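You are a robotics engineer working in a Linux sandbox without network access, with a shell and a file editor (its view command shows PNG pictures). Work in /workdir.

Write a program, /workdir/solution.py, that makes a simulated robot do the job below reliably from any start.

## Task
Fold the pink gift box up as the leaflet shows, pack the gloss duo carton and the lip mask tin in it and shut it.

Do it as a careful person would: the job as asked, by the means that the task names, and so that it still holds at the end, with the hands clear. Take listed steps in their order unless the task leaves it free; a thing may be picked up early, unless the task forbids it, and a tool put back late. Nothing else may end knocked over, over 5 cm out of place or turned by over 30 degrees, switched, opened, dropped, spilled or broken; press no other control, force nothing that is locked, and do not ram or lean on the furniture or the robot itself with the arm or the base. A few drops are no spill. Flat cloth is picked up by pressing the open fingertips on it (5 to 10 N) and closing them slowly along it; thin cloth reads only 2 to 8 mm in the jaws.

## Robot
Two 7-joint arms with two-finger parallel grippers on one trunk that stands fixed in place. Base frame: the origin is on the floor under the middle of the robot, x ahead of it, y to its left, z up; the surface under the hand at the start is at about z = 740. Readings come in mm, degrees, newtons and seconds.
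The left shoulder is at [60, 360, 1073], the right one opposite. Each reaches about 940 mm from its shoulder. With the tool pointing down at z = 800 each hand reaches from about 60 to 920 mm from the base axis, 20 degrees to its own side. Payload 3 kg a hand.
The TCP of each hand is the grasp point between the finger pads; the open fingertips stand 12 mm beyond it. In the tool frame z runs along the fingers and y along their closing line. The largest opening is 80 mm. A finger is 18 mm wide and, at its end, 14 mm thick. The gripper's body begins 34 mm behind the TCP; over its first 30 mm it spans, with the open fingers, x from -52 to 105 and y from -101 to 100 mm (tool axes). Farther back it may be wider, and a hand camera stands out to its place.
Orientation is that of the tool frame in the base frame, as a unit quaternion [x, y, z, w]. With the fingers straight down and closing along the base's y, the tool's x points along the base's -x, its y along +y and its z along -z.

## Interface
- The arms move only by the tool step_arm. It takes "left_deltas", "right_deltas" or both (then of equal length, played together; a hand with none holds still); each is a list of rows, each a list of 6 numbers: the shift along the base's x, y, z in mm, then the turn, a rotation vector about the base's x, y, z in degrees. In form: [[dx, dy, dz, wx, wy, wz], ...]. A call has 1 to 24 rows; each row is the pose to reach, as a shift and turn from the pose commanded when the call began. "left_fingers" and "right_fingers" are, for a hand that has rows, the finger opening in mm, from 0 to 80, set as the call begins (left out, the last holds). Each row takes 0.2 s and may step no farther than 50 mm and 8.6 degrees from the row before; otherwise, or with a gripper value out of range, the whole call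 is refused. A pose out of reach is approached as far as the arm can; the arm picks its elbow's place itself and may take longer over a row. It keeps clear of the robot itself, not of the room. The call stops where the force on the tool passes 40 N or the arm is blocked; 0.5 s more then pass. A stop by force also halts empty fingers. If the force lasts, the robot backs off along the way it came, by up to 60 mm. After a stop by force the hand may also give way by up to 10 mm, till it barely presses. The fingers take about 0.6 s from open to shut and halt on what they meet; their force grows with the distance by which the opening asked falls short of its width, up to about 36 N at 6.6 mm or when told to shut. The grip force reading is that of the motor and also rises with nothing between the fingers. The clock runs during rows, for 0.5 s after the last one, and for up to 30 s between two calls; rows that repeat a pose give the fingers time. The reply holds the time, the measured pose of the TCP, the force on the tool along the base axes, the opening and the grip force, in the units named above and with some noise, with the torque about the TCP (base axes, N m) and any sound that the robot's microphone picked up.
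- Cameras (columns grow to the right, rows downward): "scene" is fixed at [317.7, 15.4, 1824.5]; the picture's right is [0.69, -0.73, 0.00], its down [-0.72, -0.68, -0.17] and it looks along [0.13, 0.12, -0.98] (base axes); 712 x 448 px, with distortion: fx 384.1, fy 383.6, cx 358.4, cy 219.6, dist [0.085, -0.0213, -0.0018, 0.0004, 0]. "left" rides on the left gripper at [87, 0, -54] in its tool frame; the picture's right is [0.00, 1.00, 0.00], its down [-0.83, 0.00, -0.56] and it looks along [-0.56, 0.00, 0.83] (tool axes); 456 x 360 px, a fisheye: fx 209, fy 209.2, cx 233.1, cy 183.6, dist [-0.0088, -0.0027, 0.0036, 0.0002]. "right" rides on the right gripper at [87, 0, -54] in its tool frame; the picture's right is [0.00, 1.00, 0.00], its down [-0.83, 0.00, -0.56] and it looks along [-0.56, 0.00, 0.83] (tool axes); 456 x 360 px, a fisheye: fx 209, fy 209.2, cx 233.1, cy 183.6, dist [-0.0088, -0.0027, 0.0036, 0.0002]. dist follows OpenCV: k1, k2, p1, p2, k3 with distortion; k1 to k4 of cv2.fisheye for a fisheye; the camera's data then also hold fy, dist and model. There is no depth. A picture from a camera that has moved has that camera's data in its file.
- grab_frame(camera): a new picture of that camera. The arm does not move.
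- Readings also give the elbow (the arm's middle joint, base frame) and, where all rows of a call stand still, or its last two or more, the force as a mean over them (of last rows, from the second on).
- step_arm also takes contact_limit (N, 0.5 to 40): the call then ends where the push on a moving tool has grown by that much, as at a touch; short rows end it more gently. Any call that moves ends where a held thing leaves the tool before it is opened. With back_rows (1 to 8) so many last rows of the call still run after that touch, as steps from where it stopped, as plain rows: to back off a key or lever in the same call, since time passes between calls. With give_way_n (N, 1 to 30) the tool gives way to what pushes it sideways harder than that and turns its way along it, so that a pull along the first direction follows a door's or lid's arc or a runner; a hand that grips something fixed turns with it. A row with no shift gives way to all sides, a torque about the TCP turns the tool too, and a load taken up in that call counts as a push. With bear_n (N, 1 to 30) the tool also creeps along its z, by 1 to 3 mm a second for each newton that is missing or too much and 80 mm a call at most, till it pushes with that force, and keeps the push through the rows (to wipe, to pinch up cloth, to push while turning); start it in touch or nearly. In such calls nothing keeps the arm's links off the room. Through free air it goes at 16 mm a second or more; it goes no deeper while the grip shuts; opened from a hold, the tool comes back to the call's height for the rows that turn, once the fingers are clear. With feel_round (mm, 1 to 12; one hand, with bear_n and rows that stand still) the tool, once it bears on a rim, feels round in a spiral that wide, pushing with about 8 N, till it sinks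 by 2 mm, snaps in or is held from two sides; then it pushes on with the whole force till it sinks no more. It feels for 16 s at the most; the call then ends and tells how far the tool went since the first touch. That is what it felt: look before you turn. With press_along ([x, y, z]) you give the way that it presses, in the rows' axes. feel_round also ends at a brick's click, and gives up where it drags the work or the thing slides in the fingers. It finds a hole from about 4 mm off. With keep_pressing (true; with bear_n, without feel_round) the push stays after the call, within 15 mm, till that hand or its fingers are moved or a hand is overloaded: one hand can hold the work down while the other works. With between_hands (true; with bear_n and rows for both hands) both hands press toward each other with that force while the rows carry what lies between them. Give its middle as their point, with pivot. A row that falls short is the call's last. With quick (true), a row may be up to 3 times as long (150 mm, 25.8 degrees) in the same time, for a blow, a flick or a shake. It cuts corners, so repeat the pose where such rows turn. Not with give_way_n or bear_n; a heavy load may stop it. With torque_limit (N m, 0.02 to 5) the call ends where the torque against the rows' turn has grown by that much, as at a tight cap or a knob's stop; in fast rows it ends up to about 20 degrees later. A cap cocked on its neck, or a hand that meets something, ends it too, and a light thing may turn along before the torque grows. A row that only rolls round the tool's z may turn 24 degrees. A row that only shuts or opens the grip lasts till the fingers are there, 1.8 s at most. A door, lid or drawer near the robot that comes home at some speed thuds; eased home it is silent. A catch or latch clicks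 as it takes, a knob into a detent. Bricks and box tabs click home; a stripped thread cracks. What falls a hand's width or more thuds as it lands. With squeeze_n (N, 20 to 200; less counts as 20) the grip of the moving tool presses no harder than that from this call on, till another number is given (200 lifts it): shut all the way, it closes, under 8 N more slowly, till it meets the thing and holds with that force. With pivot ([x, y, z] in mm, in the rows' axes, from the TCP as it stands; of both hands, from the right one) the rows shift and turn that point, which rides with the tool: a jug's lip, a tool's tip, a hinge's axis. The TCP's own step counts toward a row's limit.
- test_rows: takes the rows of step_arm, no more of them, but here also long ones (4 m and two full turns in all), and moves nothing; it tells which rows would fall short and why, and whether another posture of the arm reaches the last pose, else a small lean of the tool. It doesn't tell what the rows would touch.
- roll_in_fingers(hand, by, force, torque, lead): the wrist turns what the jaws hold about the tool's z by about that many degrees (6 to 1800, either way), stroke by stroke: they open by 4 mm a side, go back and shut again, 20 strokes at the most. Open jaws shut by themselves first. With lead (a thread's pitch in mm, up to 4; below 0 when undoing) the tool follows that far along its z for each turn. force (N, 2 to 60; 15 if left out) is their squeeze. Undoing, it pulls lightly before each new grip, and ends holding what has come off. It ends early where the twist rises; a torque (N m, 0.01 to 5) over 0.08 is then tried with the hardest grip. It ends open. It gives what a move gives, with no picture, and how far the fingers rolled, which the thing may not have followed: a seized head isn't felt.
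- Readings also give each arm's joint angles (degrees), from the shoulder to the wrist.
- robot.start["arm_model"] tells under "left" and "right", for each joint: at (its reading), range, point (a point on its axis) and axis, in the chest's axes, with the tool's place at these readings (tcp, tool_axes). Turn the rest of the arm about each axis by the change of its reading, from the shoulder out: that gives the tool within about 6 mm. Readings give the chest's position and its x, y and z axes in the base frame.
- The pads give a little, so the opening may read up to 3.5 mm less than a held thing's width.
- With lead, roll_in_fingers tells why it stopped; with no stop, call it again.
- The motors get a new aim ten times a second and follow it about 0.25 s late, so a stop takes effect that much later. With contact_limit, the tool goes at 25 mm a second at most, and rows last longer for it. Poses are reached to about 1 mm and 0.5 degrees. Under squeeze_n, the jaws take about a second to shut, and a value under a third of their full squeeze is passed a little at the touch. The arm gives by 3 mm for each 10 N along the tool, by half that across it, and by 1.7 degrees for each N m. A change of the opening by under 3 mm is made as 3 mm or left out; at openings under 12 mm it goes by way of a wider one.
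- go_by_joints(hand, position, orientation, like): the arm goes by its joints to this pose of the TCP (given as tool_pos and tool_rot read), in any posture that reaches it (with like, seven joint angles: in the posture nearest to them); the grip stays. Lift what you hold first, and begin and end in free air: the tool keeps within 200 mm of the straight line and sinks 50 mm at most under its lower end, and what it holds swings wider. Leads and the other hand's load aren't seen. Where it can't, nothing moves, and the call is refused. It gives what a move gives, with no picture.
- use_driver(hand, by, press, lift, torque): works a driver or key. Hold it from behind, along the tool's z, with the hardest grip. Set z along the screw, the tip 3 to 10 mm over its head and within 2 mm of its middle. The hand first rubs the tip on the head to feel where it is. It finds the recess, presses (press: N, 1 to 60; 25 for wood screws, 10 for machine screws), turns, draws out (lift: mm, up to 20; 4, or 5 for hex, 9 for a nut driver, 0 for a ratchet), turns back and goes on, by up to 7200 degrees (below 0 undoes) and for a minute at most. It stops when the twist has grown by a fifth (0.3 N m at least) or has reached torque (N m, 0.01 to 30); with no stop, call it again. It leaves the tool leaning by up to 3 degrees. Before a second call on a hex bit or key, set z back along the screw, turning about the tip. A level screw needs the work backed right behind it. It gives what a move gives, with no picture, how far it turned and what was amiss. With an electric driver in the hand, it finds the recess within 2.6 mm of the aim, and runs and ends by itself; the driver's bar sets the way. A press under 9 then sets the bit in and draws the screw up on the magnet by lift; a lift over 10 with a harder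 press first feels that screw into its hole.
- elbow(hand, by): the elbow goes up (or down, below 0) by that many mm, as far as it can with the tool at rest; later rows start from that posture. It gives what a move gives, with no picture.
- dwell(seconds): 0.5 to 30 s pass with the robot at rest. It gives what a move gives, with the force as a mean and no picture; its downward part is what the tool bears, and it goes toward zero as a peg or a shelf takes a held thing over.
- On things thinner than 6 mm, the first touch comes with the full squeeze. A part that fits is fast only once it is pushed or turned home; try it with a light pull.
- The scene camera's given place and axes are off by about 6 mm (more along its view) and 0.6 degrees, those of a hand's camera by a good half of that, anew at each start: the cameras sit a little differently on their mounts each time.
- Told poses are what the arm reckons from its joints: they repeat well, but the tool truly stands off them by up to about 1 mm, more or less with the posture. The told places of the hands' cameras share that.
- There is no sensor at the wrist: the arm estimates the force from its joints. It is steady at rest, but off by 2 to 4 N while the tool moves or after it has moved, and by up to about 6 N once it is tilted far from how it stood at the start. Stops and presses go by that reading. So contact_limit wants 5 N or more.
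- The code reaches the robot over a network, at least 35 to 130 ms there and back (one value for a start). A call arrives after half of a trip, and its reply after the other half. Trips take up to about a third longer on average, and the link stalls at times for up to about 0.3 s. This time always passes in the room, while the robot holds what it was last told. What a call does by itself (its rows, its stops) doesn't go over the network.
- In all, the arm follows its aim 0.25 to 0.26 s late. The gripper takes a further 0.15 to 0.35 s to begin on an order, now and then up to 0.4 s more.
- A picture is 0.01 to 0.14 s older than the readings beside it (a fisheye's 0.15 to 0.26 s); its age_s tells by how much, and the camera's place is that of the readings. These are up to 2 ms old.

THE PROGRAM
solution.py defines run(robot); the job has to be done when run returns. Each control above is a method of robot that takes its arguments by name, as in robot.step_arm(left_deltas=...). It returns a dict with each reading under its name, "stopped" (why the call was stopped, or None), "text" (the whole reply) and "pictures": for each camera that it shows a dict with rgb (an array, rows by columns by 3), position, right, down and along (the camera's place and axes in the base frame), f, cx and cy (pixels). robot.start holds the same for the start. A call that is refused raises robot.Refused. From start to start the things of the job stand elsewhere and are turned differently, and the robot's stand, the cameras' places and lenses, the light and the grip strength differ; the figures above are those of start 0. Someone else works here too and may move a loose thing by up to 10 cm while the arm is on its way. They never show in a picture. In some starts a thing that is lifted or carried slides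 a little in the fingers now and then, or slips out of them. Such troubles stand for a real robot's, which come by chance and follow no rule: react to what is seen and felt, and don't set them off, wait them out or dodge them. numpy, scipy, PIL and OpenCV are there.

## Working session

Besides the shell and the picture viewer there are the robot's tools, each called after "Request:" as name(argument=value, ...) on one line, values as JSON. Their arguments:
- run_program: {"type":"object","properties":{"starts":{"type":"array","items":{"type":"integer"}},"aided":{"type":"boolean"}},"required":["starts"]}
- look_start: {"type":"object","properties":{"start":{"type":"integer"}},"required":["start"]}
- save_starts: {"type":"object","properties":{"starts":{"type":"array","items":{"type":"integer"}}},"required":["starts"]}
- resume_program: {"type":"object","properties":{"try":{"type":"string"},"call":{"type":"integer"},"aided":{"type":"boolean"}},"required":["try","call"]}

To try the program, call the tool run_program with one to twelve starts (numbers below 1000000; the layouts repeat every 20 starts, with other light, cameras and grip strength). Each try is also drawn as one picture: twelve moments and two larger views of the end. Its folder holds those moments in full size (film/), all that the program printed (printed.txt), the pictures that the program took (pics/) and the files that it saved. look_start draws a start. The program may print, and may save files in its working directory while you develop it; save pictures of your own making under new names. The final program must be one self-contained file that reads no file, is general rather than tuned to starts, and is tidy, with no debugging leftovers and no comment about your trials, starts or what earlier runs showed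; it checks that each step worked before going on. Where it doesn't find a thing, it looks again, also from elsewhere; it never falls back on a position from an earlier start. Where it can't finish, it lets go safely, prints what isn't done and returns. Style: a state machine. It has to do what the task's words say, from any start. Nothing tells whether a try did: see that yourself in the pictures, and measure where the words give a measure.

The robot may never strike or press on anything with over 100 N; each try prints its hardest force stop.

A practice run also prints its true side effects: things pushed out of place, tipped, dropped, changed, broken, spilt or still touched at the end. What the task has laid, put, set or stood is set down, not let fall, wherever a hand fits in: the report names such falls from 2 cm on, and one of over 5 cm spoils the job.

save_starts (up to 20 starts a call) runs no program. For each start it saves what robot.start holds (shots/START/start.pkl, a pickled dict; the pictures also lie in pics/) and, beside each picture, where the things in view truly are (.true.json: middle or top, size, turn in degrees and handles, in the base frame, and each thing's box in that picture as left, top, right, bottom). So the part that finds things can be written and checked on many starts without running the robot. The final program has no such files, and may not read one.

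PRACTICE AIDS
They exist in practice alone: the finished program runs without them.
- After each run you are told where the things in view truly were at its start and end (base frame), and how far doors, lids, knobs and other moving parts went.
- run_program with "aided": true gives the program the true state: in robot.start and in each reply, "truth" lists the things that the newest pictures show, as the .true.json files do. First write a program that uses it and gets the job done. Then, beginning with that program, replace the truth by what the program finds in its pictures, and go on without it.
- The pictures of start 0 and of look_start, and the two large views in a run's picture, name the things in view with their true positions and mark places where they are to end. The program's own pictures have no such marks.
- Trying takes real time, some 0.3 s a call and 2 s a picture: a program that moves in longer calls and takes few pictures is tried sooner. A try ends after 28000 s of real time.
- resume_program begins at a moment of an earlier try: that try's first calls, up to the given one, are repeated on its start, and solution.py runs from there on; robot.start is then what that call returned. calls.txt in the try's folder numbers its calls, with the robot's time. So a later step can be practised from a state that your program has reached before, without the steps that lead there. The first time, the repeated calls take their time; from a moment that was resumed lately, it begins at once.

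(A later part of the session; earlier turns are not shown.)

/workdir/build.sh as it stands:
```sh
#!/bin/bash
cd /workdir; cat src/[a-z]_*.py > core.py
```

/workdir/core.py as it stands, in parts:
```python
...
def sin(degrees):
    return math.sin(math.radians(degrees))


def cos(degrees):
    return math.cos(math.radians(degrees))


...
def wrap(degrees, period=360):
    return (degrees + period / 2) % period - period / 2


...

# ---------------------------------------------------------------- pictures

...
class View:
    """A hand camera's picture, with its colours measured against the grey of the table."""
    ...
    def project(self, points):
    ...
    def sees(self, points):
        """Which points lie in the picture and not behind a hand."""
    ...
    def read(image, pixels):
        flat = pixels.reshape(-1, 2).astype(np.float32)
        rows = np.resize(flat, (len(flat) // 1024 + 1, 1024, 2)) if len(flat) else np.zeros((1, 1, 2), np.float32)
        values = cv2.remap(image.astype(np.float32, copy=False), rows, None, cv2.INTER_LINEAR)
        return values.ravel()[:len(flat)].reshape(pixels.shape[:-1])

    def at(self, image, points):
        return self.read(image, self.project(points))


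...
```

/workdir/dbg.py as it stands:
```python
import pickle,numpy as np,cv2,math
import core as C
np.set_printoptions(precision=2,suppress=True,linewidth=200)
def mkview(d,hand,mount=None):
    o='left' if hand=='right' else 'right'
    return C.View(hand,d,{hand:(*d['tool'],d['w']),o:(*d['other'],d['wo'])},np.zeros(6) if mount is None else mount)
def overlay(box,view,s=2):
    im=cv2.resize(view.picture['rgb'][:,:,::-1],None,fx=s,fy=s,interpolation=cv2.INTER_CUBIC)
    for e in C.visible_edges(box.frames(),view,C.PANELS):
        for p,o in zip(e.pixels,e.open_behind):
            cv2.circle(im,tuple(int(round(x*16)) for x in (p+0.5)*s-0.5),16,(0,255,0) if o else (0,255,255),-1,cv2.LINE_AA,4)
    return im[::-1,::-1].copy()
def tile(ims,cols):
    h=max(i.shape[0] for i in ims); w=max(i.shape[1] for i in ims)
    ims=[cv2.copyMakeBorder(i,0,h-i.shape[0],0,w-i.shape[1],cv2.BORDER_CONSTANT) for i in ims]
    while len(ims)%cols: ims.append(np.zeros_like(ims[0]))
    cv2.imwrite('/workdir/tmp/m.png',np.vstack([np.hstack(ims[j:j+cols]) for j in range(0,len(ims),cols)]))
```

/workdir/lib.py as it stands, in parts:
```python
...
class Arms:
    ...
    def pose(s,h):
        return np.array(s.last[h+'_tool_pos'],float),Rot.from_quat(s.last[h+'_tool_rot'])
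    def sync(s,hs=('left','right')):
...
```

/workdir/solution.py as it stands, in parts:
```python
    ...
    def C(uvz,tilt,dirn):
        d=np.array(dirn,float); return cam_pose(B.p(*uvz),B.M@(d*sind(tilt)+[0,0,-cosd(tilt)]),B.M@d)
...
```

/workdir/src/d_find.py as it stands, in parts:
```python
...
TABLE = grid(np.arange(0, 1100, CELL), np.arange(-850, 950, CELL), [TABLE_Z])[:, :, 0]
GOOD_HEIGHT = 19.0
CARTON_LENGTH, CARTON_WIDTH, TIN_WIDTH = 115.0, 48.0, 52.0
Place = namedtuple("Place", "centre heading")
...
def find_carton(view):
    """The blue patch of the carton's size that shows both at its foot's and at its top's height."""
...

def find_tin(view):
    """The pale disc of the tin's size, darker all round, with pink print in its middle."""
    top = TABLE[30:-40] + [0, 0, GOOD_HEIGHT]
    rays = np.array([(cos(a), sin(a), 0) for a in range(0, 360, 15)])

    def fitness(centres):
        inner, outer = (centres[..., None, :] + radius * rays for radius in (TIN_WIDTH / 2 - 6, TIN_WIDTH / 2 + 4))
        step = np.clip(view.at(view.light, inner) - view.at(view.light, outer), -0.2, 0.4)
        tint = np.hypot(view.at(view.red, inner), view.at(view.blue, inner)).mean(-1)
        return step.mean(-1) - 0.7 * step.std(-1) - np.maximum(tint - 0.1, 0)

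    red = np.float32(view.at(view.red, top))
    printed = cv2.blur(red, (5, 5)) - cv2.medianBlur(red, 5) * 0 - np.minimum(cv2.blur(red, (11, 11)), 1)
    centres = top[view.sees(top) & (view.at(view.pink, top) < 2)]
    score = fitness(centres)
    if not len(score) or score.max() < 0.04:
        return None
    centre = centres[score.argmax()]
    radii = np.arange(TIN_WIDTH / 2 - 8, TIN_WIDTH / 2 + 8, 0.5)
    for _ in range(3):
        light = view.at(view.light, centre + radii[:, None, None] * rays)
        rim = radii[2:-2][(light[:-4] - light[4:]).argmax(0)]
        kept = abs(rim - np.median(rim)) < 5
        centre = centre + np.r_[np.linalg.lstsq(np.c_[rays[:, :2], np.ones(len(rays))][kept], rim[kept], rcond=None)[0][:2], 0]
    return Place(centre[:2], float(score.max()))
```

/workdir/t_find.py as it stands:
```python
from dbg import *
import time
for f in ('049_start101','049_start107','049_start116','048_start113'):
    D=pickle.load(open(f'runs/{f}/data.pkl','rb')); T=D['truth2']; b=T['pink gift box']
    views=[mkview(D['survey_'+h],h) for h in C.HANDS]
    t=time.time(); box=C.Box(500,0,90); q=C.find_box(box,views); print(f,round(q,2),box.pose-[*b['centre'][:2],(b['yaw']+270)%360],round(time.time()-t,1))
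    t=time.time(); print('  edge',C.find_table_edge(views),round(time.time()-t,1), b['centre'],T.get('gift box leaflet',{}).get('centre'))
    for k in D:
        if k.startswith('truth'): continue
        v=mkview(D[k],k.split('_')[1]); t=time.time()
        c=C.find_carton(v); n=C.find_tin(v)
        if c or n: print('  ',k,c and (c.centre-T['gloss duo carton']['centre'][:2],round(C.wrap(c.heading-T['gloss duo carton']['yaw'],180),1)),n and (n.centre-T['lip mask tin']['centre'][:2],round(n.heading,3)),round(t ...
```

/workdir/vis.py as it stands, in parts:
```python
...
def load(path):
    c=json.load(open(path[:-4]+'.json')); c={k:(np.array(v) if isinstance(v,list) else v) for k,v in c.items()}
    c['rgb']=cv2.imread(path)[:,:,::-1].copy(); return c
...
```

```bash
cd /workdir; python3 - <<'E'
s=open('src/d_find.py').read()
i=s.index('def find_tin')
s=s[:i]+'''def find_tin(view):
    """The pale disc of the tin's size, darker all round, with pink print in its middle."""
    rays = np.array([(cos(a), sin(a), 0) for a in range(0, 360, 15)])
    centres = TABLE[view.sees(TABLE)] + [0, 0, GOOD_HEIGHT]
    middle, inner, outer = (view.project(centres[:, None] + radius * rays) for radius in (7, 19, TIN_WIDTH / 2 + 4))
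    step = np.clip(view.read(view.light, inner) - view.read(view.light, outer), -0.2, 0.4)
    red = view.read(view.red, inner)
    tint = np.hypot(red, view.read(view.blue, inner)).mean(1)
    printed = view.read(view.red, middle).mean(1) - red.mean(1)
    score = (step.mean(1) - 0.7 * step.std(1) - np.maximum(tint - 0.1, 0)) * np.clip(printed / 0.04, 0, 1) * (step.mean(1) > 0)
    if score.max() < 0.05:
        return None
    centre = centres[score.argmax()]
    radii = np.arange(TIN_WIDTH / 2 - 8, TIN_WIDTH / 2 + 8, 0.5)
    for _ in range(3):
        light = view.at(view.light, centre + radii[:, None, None] * rays)
        rim = radii[2:-2][(light[:-4] - light[4:]).argmax(0)]
        kept = abs(rim - np.median(rim)) < 5
        centre[:2] += np.linalg.lstsq(np.c_[rays[kept, :2], np.ones(kept.sum())], rim[kept], rcond=None)[0][:2]
    return Place(centre[:2], (round(float(score.max()),3),round(float(printed[score.argmax()]),3)))
'''
open('src/d_find.py','w').write(s)
E
./build.sh; sed -i 's/round(n.heading,3)/n.heading/' t_find.py; python3 t_find.py | grep -v "^0\|edge"; cat > t_find2.py <<'E'
from dbg import *
import json
from scipy.spatial.transform import Rotation as R
for s in range(20):
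    st=pickle.load(open(f'shots/{s}/start.pkl','rb'))
    T={t['name']:t for t in json.load(open(f'shots/{s}/pics/000_scene.true.json'))}
    hands={h:(np.array(st[h+'_tool_pos']),R.from_quat(st[h+'_tool_rot']),80) for h in C.HANDS}
    o=str(s)
    for h in C.HANDS:
        v=C.View(h,st['pictures'][h],hands,np.zeros(6))
        for t in json.load(open(f'shots/{s}/pics/000_{h}.true.json')): T[t['name']]=t
        c=C.find_carton(v); n=C.find_tin(v)
        o+=f" | {h} {c and (c.centre-T['gloss duo carton']['centre'][:2],round(C.wrap(c.heading-T['gloss duo carton']['yaw'],180),1))} {n and (n.centre-T['lip mask tin']['centre'][:2],n.heading)}"
    print(o.replace('array',''))
E
python3 t_find2.py
```

```text
   survey_left (array([-0.97,  2.06]), 1.0) (array([ 5.06, -1.52]), (0.138, 0.043)) 0.5
   survey_right None (array([ 0.14, -0.06]), (0.31, 0.085)) 0.5
   home_left (array([-0.78,  2.52]), 0.8) (array([ 5.52, -4.61]), (0.068, 0.034)) 0.4
   home_right None (array([-1.09,  1.4 ]), (0.279, 0.093)) 0.4
   std_right None (array([-1.11,  0.2 ]), (0.329, 0.098)) 0.4
   home2_left (array([-1.78,  2.22]), 0.9) (array([ 5.38, -4.03]), (0.1, 0.045)) 0.4
   home2_right None (array([0.75, 1.01]), (0.306, 0.096)) 0.4
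   rev_left None (array([-363.36,  676.03]), (0.051, 0.02)) 0.4
   rev_right None (array([ 0.05, -1.4 ]), (0.38, 0.099)) 0.4
   survey_left (array([3.96, 2.3 ]), -0.5) (array([ 3.18, -1.5 ]), (0.071, 0.032)) 0.5
   survey_right None (array([-8.66,  3.43]), (0.297, 0.059)) 0.5
   home_right None (array([-6.17,  9.4 ]), (0.121, 0.066)) 0.4
   home_left (array([1.82, 2.06]), -0.5) None 0.4
   std2_right None (array([-243.18,  402.95]), (0.055, 0.017)) 0.3
   home2_right None (array([-4.85,  8.46]), (0.129, 0.082)) 0.4
   home2_left (array([2.39, 1.84]), -0.5) None 0.4
   rev_right None (array([-0.56,  5.64]), (0.201, 0.094)) 0.4
   survey_left (array([ 5.04, -1.69]), -0.3) (array([-1.29, -7.39]), (0.082, 0.039)) 0.5
   survey_right (array([-7.78, -3.59]), 0.8) (array([-3.58,  3.22]), (0.21, 0.101)) 0.5
   home_left (array([5.43, 3.31]), 0.5) None 0.4
   home_right None (array([0.29, 3.3 ]), (0.288, 0.1)) 0.4
   std_right None (array([5.44, 4.03]), (0.361, 0.061)) 0.4
   home2_left (array([5.36, 2.74]), 0.5) None 0.4
   home2_right None (array([-0.59,  5.89]), (0.319, 0.101)) 0.4
   rev_left (array([ 1.71, -0.24]), -0.3) None 0.4
   rev_right None (array([0.32, 0.8 ]), (0.378, 0.059)) 0.4
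   survey_left (array([-4.96, -0.19]), -0.7) (array([-2.03, -3.94]), (0.156, 0.057)) 0.5
   survey_right None (array([-3.8 , -1.37]), (0.272, 0.073)) 0.5
   near_left (array([-4.37, -0.01]), -0.2) None 0.3
   near_right None (array([-2.23, -2.34]), (0.37, 0.082)) 0.3Traceback (most recent call last):
  File "/workdir/t_find2.py", line 6, in <module>
    T={t['name']:t for t in json.load(open(f'shots/{s}/pics/000_scene.true.json'))}
       ~^^^^^^^^
TypeError: string indices must be integers, not 'str'
```

```bash
cd /workdir; head -c 400 shots/0/pics/000_scene.true.json; sed -i "s/json.load(open(f'shots\/{s}\/pics\/000_scene.true.json'))/json.load(open(f'shots\/{s}\/pics\/000_scene.true.json'))['things']/; s/json.load(open(f'shots\/{s}\/pics\/000_{h}.true.json'))/json.load(open(f'shots\/{s}\/pics\/000_{h}.true.json'))['things']/" t_find2.py; python3 t_find2.py
```

```text
{"time_s": 0.0, "things": [{"name": "pink gift box", "centre": [541.0, 72.0, 741.0], "size": [183.0, 163.0, 3.0], "yaw": 180.0, "tilt": 0, "foot_top_z": [740.0, 743.0], "box": [355, 170, 442, 256]}, {"name": "gloss duo carton", "centre": [520.0, 392.0, 749.0], "size": [115.0, 48.0, 19.0], "yaw": 59.0, "tilt": 0, "foot_top_z": [740.0, 759.0], "box": [299, 122, 325, 165]}, {"name": "pink gift box in0 | left (([ 1.39, -3.18]), -1.0) None | right None (([-3.37,  0.1 ]), (0.326, 0.077))
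1 | left (([1.41, 2.14]), 0.2) (([-1.17, -8.52]), (0.124, 0.038)) | right None (([-1.5 ,  0.65]), (0.327, 0.107))
2 | left (([ 0.37, -1.08]), -0.4) None | right None (([-6.03,  3.85]), (0.273, 0.081))
3 | left (([-6.74,  2.05]), -0.1) (([381.29, 343.15]), (0.05, 0.039)) | right None (([-1.49,  2.2 ]), (0.18, 0.073))
4 | left (([-2.55, -4.02]), 0.3) None | right None (([-5.34,  2.83]), (0.3, 0.087))
5 | left (([-2.41,  1.47]), -0.3) None | right (([-2.42, -3.59]), -0.4) (([0.5 , 3.27]), (0.255, 0.08))
6 | left (([-3.92,  0.74]), -0.2) (([-3.41,  7.34]), (0.065, 0.05)) | right None (([-1.13, -2.87]), (0.297, 0.08))
7 | left (([-0.01, -0.03]), -0.7) (([-4.09, 10.85]), (0.067, 0.034)) | right None (([-2.85,  1.17]), (0.26, 0.086))
8 | left None None | right None (([-0.59,  3.88]), (0.355, 0.062))
9 | left (([ 0.13, -0.32]), 0.6) (([-0.49,  9.35]), (0.082, 0.048)) | right (([-7.1 , -5.24]), 0.2) (([-6.25,  5.35]), (0.234, 0.104))
10 | left (([-7.48, -0.64]), 0.1) None | right None (([2.65, 3.26]), (0.301, 0.093))
11 | left (([ 4.13, -0.99]), -0.6) (([-2.28, 12.39]), (0.057, 0.038)) | right None (([5.12, 6.78]), (0.166, 0.103))
12 | left (([-2.13,  2.78]), 0.0) None | right None (([-7.24, -4.26]), (0.316, 0.094))
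13 | left (([-3.88, -3.08]), -0.7) None | right None None
14 | left (([0.84, 0.64]), -1.4) (([-0.24,  3.83]), (0.055, 0.03)) | right None (([0.2 , 0.49]), (0.285, 0.091))
15 | left (([-2.95, -1.83]), 0.1) None | right None (([8.89, 7.29]), (0.264, 0.091))
16 | left (([-1.65, -5.37]), -0.0) (([-3.05, -4.12]), (0.07, 0.037)) | right None (([-2.61, -2.1 ]), (0.293, 0.105))
17 | left (([3.7, 1.6]), -0.4) None | right None None
18 | left (([ 6.36, -2.84]), -0.5) None | right None (([ 0.38, -1.84]), (0.28, 0.09))
19 | left (([3., 1.]), 1.0) (([ 8.21, -6.88]), (0.096, 0.041)) | right None (([ 1.39, -2.9 ]), (0.28, 0.071))
```

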